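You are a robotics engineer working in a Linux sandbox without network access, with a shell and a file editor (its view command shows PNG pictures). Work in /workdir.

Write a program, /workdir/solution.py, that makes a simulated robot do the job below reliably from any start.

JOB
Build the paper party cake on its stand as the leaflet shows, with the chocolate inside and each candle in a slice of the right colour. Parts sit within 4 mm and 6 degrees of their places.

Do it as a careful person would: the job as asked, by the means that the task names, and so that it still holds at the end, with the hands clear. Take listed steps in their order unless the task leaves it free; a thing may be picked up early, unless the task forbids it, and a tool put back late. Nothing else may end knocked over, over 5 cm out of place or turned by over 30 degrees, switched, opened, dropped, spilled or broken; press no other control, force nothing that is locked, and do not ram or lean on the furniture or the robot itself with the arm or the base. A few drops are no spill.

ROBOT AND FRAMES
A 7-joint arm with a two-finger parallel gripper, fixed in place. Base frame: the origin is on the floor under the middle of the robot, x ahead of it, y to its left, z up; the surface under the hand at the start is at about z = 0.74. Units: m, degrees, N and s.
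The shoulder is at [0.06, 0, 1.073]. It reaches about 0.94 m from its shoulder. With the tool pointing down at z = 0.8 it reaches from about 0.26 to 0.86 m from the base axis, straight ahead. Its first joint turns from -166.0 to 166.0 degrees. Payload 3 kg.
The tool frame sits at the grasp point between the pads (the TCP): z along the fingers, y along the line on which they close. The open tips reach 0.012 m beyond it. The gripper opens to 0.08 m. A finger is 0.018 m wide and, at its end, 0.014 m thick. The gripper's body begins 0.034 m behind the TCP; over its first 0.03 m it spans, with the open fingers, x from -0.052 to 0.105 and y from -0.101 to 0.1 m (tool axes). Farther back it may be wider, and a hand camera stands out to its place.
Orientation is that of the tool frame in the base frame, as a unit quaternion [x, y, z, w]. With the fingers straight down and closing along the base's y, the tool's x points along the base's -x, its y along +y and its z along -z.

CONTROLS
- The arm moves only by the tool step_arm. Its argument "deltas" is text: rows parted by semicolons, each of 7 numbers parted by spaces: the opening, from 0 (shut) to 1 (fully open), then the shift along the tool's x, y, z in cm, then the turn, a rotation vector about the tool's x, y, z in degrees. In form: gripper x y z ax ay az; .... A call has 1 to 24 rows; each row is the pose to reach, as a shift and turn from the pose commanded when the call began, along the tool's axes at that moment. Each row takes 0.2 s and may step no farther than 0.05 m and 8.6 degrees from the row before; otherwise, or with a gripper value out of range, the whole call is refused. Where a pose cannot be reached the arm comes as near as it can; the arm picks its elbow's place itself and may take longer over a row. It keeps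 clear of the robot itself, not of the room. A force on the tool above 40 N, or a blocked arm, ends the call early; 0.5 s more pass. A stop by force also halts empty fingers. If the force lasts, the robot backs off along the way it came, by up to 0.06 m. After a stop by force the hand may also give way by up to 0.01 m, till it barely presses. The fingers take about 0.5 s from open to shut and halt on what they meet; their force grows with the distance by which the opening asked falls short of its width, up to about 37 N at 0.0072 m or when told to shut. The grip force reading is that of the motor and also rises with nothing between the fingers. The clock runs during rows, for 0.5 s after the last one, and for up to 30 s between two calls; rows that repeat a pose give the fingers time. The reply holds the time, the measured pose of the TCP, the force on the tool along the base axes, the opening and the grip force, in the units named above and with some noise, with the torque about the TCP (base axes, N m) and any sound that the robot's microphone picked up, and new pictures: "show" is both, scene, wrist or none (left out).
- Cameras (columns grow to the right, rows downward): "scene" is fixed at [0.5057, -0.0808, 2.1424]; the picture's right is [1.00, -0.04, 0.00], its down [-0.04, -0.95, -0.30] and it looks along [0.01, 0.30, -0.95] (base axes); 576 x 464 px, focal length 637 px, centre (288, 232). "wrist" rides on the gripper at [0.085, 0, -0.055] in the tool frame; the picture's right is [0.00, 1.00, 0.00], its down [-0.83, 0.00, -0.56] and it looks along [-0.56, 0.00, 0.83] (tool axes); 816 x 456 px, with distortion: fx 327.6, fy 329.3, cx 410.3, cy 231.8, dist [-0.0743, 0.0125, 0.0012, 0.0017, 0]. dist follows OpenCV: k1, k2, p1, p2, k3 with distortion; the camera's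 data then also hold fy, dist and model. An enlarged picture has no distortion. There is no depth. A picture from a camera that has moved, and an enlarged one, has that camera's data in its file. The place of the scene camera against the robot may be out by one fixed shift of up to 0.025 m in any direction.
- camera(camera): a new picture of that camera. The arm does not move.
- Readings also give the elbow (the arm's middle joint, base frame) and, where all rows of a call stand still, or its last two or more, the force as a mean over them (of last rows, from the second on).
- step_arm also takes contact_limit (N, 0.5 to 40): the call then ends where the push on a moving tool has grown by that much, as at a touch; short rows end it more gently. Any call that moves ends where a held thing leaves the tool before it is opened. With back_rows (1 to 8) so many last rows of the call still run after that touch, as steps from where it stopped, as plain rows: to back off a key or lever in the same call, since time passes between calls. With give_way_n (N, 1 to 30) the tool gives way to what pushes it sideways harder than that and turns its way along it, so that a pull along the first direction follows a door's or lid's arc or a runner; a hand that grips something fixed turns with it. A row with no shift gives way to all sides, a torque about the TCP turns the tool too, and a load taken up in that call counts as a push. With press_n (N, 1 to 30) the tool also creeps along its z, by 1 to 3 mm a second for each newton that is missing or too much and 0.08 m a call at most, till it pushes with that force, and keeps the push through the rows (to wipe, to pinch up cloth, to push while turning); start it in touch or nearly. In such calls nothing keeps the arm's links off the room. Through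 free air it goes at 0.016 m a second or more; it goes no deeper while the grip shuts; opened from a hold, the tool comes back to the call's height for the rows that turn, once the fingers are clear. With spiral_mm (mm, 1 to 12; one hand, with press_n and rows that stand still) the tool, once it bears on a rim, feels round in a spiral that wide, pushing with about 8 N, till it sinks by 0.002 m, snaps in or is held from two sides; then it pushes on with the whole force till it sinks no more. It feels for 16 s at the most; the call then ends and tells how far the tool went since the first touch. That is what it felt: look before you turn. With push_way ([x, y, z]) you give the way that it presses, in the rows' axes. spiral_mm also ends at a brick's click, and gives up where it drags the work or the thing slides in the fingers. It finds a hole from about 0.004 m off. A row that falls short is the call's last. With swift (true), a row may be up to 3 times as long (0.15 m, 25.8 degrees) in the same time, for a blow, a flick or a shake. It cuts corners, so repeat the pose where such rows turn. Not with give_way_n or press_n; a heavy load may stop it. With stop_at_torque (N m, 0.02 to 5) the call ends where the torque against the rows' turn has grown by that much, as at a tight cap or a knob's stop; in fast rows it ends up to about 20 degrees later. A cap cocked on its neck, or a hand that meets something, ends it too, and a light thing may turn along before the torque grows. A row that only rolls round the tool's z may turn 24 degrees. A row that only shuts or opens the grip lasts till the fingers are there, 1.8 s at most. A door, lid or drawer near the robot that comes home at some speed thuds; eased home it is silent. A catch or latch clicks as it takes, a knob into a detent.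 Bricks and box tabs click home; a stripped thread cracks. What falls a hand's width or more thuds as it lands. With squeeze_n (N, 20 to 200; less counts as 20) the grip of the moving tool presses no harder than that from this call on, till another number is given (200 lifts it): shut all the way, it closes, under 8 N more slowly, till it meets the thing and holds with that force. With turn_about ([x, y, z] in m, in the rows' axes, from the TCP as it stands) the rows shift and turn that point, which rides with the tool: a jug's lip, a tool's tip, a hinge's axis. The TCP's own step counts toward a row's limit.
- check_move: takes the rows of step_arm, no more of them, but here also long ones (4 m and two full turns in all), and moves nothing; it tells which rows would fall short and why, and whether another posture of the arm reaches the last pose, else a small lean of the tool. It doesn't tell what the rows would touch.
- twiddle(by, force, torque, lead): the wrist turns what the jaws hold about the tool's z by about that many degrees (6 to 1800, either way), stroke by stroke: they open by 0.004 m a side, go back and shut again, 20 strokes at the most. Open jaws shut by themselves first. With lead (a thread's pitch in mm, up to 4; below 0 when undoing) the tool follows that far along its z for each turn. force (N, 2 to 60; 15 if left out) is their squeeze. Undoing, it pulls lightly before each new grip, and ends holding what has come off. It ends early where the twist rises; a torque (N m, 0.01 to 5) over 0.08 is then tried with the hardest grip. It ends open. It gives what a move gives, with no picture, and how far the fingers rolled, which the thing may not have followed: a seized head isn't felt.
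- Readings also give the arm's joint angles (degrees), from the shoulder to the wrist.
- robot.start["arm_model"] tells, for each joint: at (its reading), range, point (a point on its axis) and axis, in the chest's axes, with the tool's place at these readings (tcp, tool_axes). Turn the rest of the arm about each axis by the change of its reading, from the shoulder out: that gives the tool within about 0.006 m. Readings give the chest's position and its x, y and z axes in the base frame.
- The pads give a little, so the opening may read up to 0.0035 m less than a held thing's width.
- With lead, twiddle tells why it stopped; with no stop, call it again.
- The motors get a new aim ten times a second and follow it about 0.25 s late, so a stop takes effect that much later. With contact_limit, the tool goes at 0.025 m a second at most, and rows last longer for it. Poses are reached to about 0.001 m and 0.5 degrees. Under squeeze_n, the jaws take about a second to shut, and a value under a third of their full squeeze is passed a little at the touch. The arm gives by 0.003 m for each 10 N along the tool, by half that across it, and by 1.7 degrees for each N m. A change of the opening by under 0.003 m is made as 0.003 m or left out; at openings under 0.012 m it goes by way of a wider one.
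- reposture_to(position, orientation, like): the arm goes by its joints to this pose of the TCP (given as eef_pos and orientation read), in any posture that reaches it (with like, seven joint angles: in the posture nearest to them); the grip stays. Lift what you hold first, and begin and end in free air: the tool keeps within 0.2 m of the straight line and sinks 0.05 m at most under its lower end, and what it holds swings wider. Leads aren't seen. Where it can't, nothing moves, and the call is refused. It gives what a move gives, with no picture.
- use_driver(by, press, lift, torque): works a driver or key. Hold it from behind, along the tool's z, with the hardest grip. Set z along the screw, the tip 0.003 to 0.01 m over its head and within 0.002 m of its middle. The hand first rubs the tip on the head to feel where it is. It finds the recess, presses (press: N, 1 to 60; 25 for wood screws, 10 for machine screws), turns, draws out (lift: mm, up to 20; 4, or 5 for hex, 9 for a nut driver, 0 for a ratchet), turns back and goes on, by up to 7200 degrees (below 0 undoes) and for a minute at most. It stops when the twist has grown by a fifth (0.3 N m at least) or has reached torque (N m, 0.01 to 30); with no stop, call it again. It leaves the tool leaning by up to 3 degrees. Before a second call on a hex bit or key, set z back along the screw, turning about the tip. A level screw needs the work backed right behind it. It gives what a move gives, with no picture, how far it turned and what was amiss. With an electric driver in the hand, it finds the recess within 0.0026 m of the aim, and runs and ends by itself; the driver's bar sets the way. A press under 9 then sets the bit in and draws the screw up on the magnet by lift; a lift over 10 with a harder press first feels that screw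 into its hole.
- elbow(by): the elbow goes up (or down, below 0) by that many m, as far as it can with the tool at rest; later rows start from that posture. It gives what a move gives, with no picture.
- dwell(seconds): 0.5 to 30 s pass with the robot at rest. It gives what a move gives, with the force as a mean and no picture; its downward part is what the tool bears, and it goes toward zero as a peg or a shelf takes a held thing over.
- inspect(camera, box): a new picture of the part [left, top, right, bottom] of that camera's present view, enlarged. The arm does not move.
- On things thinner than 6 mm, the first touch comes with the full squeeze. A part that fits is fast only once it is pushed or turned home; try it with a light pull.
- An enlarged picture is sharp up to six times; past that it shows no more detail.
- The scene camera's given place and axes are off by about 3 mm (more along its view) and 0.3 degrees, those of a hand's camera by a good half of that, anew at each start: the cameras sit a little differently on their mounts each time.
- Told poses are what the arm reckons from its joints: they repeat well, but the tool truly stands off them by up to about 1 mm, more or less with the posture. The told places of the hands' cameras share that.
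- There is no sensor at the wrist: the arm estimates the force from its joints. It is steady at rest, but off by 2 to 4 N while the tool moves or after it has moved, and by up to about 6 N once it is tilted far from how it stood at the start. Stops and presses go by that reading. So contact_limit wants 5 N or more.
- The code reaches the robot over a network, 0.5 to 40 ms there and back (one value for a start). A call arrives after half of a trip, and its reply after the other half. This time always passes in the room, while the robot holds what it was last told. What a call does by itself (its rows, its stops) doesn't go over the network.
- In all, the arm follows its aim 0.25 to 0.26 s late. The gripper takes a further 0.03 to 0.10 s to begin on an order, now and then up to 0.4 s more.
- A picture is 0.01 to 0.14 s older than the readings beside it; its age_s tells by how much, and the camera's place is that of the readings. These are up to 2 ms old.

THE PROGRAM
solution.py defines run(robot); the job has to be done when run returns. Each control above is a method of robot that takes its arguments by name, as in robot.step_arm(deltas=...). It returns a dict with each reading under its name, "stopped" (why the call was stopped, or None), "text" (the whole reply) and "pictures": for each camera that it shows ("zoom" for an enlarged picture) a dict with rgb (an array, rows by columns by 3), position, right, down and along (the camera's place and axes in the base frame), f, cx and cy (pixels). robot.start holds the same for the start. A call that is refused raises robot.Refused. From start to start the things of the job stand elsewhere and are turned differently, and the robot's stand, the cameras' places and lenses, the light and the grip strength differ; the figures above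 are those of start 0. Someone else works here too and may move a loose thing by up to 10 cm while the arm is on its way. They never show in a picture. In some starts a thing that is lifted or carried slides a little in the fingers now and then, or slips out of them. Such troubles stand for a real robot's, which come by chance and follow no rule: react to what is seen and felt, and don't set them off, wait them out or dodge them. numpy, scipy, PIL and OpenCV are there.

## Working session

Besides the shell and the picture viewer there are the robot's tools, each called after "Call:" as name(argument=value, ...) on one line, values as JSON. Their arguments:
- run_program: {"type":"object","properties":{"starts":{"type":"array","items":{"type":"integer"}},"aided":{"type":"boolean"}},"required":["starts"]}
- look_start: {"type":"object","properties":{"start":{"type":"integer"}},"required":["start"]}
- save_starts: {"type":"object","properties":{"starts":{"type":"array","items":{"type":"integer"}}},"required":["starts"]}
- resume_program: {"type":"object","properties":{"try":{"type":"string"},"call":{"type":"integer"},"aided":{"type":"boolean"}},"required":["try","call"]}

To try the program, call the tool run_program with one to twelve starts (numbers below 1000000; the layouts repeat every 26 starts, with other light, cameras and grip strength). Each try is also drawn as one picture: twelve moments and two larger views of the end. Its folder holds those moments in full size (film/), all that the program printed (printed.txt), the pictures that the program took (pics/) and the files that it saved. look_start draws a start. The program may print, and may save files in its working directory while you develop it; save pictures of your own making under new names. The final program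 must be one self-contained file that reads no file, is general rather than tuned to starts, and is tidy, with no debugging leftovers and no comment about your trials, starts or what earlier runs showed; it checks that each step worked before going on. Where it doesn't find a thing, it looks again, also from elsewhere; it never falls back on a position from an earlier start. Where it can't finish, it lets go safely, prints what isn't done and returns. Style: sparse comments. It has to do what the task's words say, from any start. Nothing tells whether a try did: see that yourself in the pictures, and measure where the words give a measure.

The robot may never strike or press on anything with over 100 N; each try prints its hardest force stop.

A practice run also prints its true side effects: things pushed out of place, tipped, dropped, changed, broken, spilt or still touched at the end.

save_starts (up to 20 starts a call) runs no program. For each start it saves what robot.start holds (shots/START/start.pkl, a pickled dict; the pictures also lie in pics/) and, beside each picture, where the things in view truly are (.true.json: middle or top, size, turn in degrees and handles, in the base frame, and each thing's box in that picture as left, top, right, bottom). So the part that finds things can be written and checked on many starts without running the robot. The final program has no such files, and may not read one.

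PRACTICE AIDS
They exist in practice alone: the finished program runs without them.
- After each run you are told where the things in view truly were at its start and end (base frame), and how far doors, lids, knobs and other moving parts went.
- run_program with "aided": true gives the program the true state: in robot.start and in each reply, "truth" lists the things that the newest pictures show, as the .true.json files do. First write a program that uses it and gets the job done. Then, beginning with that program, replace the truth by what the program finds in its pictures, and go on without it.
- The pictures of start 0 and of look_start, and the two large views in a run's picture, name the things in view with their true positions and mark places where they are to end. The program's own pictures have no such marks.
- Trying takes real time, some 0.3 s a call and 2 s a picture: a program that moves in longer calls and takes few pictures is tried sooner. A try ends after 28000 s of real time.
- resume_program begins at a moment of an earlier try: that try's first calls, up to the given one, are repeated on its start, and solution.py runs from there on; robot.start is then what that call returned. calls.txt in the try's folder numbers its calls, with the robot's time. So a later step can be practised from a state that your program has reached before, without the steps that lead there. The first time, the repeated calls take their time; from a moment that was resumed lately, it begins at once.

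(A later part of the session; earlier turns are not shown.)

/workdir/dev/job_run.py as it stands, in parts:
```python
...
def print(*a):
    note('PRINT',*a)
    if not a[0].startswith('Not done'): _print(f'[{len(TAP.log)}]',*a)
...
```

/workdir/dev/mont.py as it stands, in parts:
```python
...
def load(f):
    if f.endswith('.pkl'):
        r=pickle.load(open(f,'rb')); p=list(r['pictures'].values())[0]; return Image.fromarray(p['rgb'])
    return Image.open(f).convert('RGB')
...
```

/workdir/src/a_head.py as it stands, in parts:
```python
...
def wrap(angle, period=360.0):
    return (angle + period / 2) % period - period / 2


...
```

View /tmp/a.png

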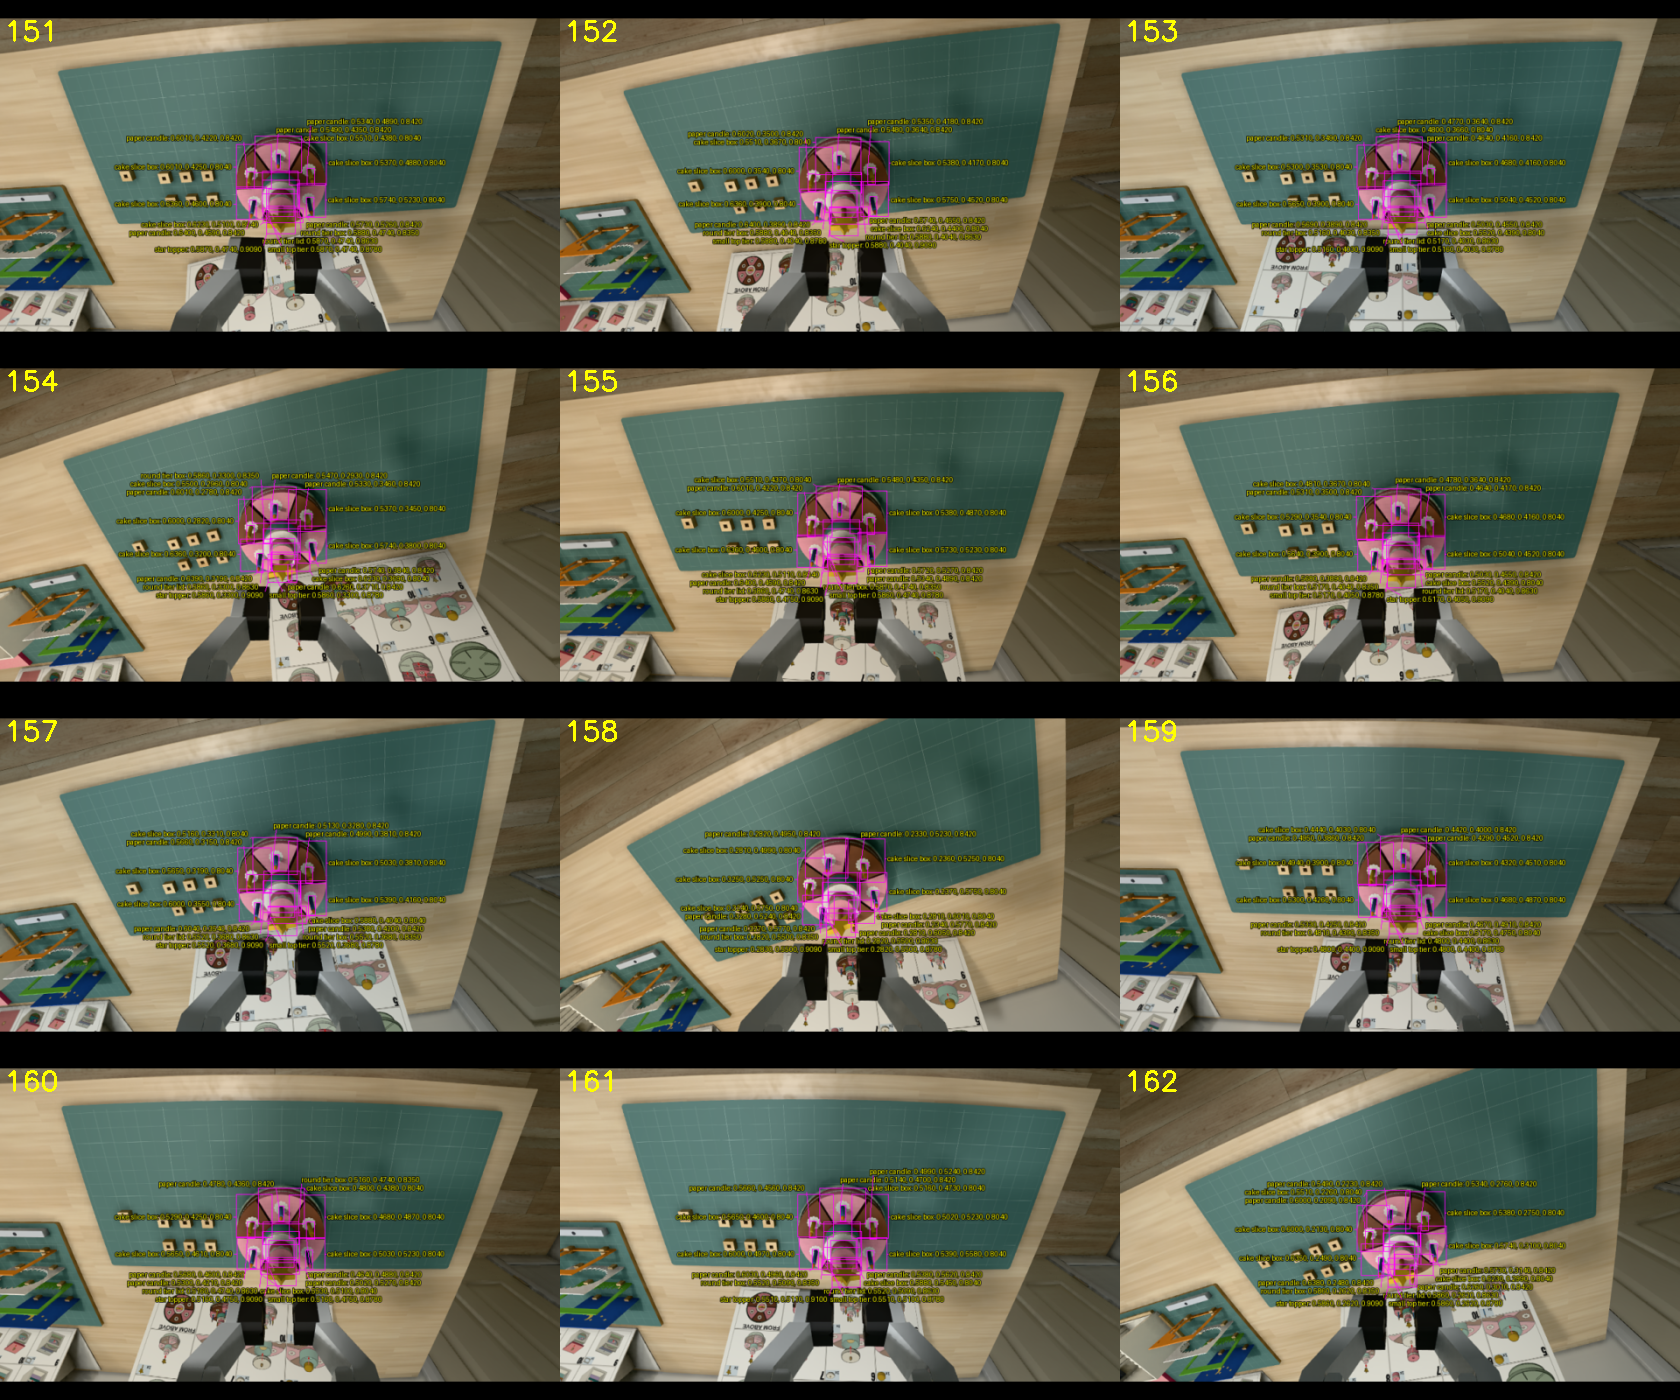

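Call:
save_starts(starts=[151,152,153,154,155,156,157,158,159,160,161,162])

```text
shots/151: start.pkl, pics/000_scene.true.json, pics/000_wrist.true.json
shots/152: start.pkl, pics/000_scene.true.json, pics/000_wrist.true.json
shots/153: start.pkl, pics/000_scene.true.json, pics/000_wrist.true.json
shots/154: start.pkl, pics/000_scene.true.json, pics/000_wrist.true.json
shots/155: start.pkl, pics/000_scene.true.json, pics/000_wrist.true.json
shots/156: start.pkl, pics/000_scene.true.json, pics/000_wrist.true.json
shots/157: start.pkl, pics/000_scene.true.json, pics/000_wrist.true.json
shots/158: start.pkl, pics/000_scene.true.json, pics/000_wrist.true.json
shots/159: start.pkl, pics/000_scene.true.json, pics/000_wrist.true.json
shots/160: start.pkl, pics/000_scene.true.json, pics/000_wrist.true.json
shots/161: start.pkl, pics/000_scene.true.json, pics/000_wrist.true.json
shots/162: start.pkl, pics/000_scene.true.json, pics/000_wrist.true.json
```

```bash
cd /workdir; cat > dev/measure058.py <<'E'
import json,glob,numpy as np
# slice x y yaw, candle x y (six pairs, as listed), then box, lid, top, star x y, star yaw
E={151:"636 460 75 549 435 601 425 15 601 422 551 438 -45 573 526 623 510 135 626 513 574 523 -165 640 459 537 488 -105 534 489 588 474 587 474 587 474 587 474 -45",
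152:"636 390 75 640 389 538 417 -105 627 442 551 367 -45 574 455 600 354 15 602 350 575 452 -165 548 364 624 440 135 535 418 588 404 588 404 588 404 588 404 -45",
153:"504 452 -165 569 389 468 416 -105 531 349 565 390 75 503 455 552 439 135 464 416 480 366 -44 477 364 530 353 15 555 442 516 403 517 403 516 403 516 403 -45",
154:"574 380 -165 639 319 600 282 15 533 346 636 320 75 574 384 623 369 135 601 278 550 296 -45 547 293 537 345 -105 626 371 586 330 586 330 586 330 586 330 -45",
155:"636 460 75 572 527 538 487 -105 626 513 573 523 -164 548 435 623 511 135 601 422 551 437 -44 640 459 600 425 15 534 489 587 474 586 474 586 474 586 475 -44",
156:"504 452 -165 568 389 529 354 15 464 417 564 390 75 503 455 552 439 135 531 350 481 367 -46 478 364 468 416 -105 555 442 517 404 517 404 517 405 517 405 -45",
157:"539 416 -165 604 354 588 404 135 499 381 600 355 75 538 420 503 381 -105 566 315 516 331 -45 513 328 565 319 15 590 406 552 368 552 368 552 368 552 368 -45",
158:"324 575 120 327 577 281 601 180 233 523 237 575 -120 234 577 325 525 60 328 524 281 499 0 282 495 236 525 -60 281 605 282 550 282 550 282 550 283 550 1",
159:"468 487 -165 442 400 432 451 -105 495 386 530 426 75 533 425 494 390 15 429 452 444 403 -45 467 491 517 475 135 520 477 481 439 480 440 480 440 480 440 -45",
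160:"480 438 -45 568 460 468 487 -105 464 488 503 523 -165 478 436 529 425 15 530 421 565 461 75 502 527 553 510 135 556 513 516 474 516 474 516 475 516 475 -45",
161:"539 558 -165 603 496 565 460 15 566 456 600 497 75 538 562 502 523 -105 591 548 516 473 -45 514 470 588 545 133 499 524 552 509 552 509 551 510 551 511 -43",
162:"574 310 -165 638 248 538 275 -105 534 276 635 249 75 573 314 623 299 135 600 209 551 226 -44 549 223 600 213 15 626 301 586 262 586 262 586 262 586 262 -45"}
u=lambda a:np.array([np.cos(np.radians(a)),np.sin(np.radians(a))]); wrap=lambda a,p:(a+p/2)%p-p/2
for k,s in E.items():
    v=np.array(s.split(),float); P=v[:30].reshape(6,5); stack=v[30:38].reshape(4,2)
    st=[t for f in glob.glob(f'/workdir/shots/{k}/pics/*.true.json') for t in json.load(open(f))['things'] if 'cake stand' in str(t.get('name'))][0]
    if k==151: print(st)
    c=np.array(st['middle'][:2])*1000; yaw=0 if k==158 else -45
    out=[]
    for i,p in enumerate(P):
        bays=yaw+np.array((270,30,150) if i%2==0 else (90,210,330))
        b=min(bays,key=lambda a:np.linalg.norm(c+50.55*u(a)-p[:2]))
        out.append((np.linalg.norm(c+50.55*u(b)-p[:2]),abs(wrap(p[2]-b-90,360)),min(np.linalg.norm(c+54.3*u(a)-p[3:]) for a in bays)))
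    o=np.max(out,0); print(k,'slices %.1f mm %.0f deg, candles (own colour) %.1f mm'%tuple(o),'stack %.1f mm'%np.linalg.norm(stack-c,axis=1).max(),'star %.0f deg'%abs(v[38]-yaw))
E
python3 dev/measure058.py
```

```text
Traceback (most recent call last):
  File "/workdir/dev/measure058.py", line 18, in <module>
    st=[t for f in glob.glob(f'/workdir/shots/{k}/pics/*.true.json') for t in json.load(open(f))['things'] if 'cake stand' in str(t.get('name'))][0]
       ~~~~~~~~~~~~~~~~~~~~~~~~~~~~~~~~~~~~~~~~~~~~~~~~~~~~~~~~~~~~~~~~~~~~~~~~~~~~~~~~~~~~~~~~~~~~~~~~~~~~~~~~~~~~~~~~~~~~~~~~~~~~~~~~~~~~~~~~~~^^^
IndexError: list index out of range
```

```bash
cd /workdir; python3 - <<'E'
import json
T=json.load(open('shots/151/pics/000_scene.true.json'))['things']
print(len(T)); print(T[0]); print([list(t.values())[0] for t in T])
E
```

```text
16
{'name': 'cake slice box', 'centre': [0.403, 0.611, 0.768], 'size': [0.073, 0.052, 0.038], 'yaw': -151.0, 'tilt': 0, 'foot_top_z': [0.749, 0.787], 'box': [192, 124, 223, 155]}
['cake slice box', 'paper candle', 'cake slice box', 'paper candle', 'cake slice box', 'paper candle', 'cake slice box', 'paper candle', 'cake slice box', 'paper candle', 'cake slice box', 'paper candle', 'round tier box', 'foil-wrapped chocolate', 'round tier lid', 'small top tier']
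```

```bash
cd /workdir; python3 - <<'E'
s=open('dev/measure058.py').read()
a=s.index("    st=[t for"); b=s.index("    out=[]")
s=s[:a]+"""    H=np.array([t['centre'][:2] for t in json.load(open(f'/workdir/shots/{k}/pics/000_scene.true.json'))['things'] if t['name']=='paper candle'])*1000
    assert len(H)==6; yaw=0 if k==158 else -45; c=H.mean(0)-190*u(yaw)-27.5*u(yaw+90)
"""+s[b:]
s=s.replace("print(k,","print(k,c.round(1),")
open('dev/measure058.py','w').write(s)
E
python3 dev/measure058.py; md5sum solution.py runs/058_start162/solution.py; grep -n '#' solution.py | grep -v -- '--' | cut -c1-170
```

```text
151 [586.7 473.6] slices 1.6 mm 0 deg, candles (own colour) 1.4 mm stack 1.4 mm star 0 deg
152 [586.7 403.2] slices 1.9 mm 0 deg, candles (own colour) 1.9 mm stack 1.5 mm star 0 deg
153 [516.2 403.2] slices 1.6 mm 1 deg, candles (own colour) 1.9 mm stack 0.8 mm star 0 deg
154 [586.7 332.4] slices 1.6 mm 0 deg, candles (own colour) 2.0 mm stack 2.5 mm star 0 deg
155 [586.7 473.6] slices 1.8 mm 1 deg, candles (own colour) 1.4 mm stack 1.6 mm star 1 deg
156 [516.2 403.2] slices 1.0 mm 1 deg, candles (own colour) 1.1 mm stack 1.9 mm star 0 deg
157 [551.7 367.6] slices 0.9 mm 0 deg, candles (own colour) 1.2 mm stack 0.5 mm star 0 deg
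158 [280. 550.] slices 1.3 mm 0 deg, candles (own colour) 2.1 mm stack 3.0 mm star 1 deg
159 [480.7 438.4] slices 1.0 mm 0 deg, candles (own colour) 0.9 mm stack 1.7 mm star 0 deg
160 [516.2 473.6] slices 1.3 mm 0 deg, candles (own colour) 1.7 mm stack 1.4 mm star 0 deg
161 [551.7 509.2] slices 1.1 mm 2 deg, candles (own colour) 1.4 mm stack 1.9 mm star 2 deg
162 [586.7 261.4] slices 1.9 mm 1 deg, candles (own colour) 1.5 mm stack 0.9 mm star 0 deg
0c4398b523c72434d4f45d8f42de97a2  solution.py
0c4398b523c72434d4f45d8f42de97a2  runs/058_start162/solution.py
124:        self.smooth = smooth  # shows its outline only
125:        self.edges = np.zeros((0, 8))  # point, direction, weight, and +1 or -1 for a lighter or darker inner side
198:FROM_AFAR = (4, 3, 2, 1.2, 0.7, 0.5)  # how far (mm) each round of a fit looks for edges
523:# how a part may look after a fall; the chocolate may go in either way up
539:PLATE = 36 * MM  # the stand's floor over the mat
543:# ranges of hue, saturation and value, and the size of a patch (mm)
575:DOWN = pose(R=np.diag([-1.0, 1.0, -1.0]))  # fingers down, camera looking along x
579:PINCH_GIVE = 0.3 * MM  # of jaws and paper together, for each newton
592:WRIST_SKIN = skin_of(cuboid((-150, -30), (-80, 80), (-265, -150)), 18) * MM  # x points away from the forearm
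703:            elif 'left the tool' in str(stopped):  # a light grip may be taken for a lost one
811:ROOM_TO_SLIDE = 20 * MM  # under a carried part
818:        self.shape = kind.shape  # as it is looked for
819:        self.seat = None  # its place in the cake, once it is there
1138:# on the host, at an offset in its frame, turned by yaw against the stand or by any multiple of period more
1153:        cost += 5 * (kind is CANDLE and 30 < pitch < 80)  # the camera would see it end on
1181:    misjudged = None  # from where the held part seems to be to where a touch has shown it, in the tool's frame
1182:    due = ()  # the parts of the present step
1183:    clung = False  # a stick that clings to a pad is peeled off in a holder
1389:        if part.kind is STAR and abs(tool[:3, 1] @ part.T[:3, 0]) > 0.7:  # held by its stick, under its points
1463:            with contextlib.suppress(Setback):  # little shows of a part that is home
1489:            if part.kind.housed and abs(entry - left) < 6 * MM:  # on the rim: that tells how far from the camera it is
1702:    except Exception as reason:  # whatever it was, the hand is still freed
```

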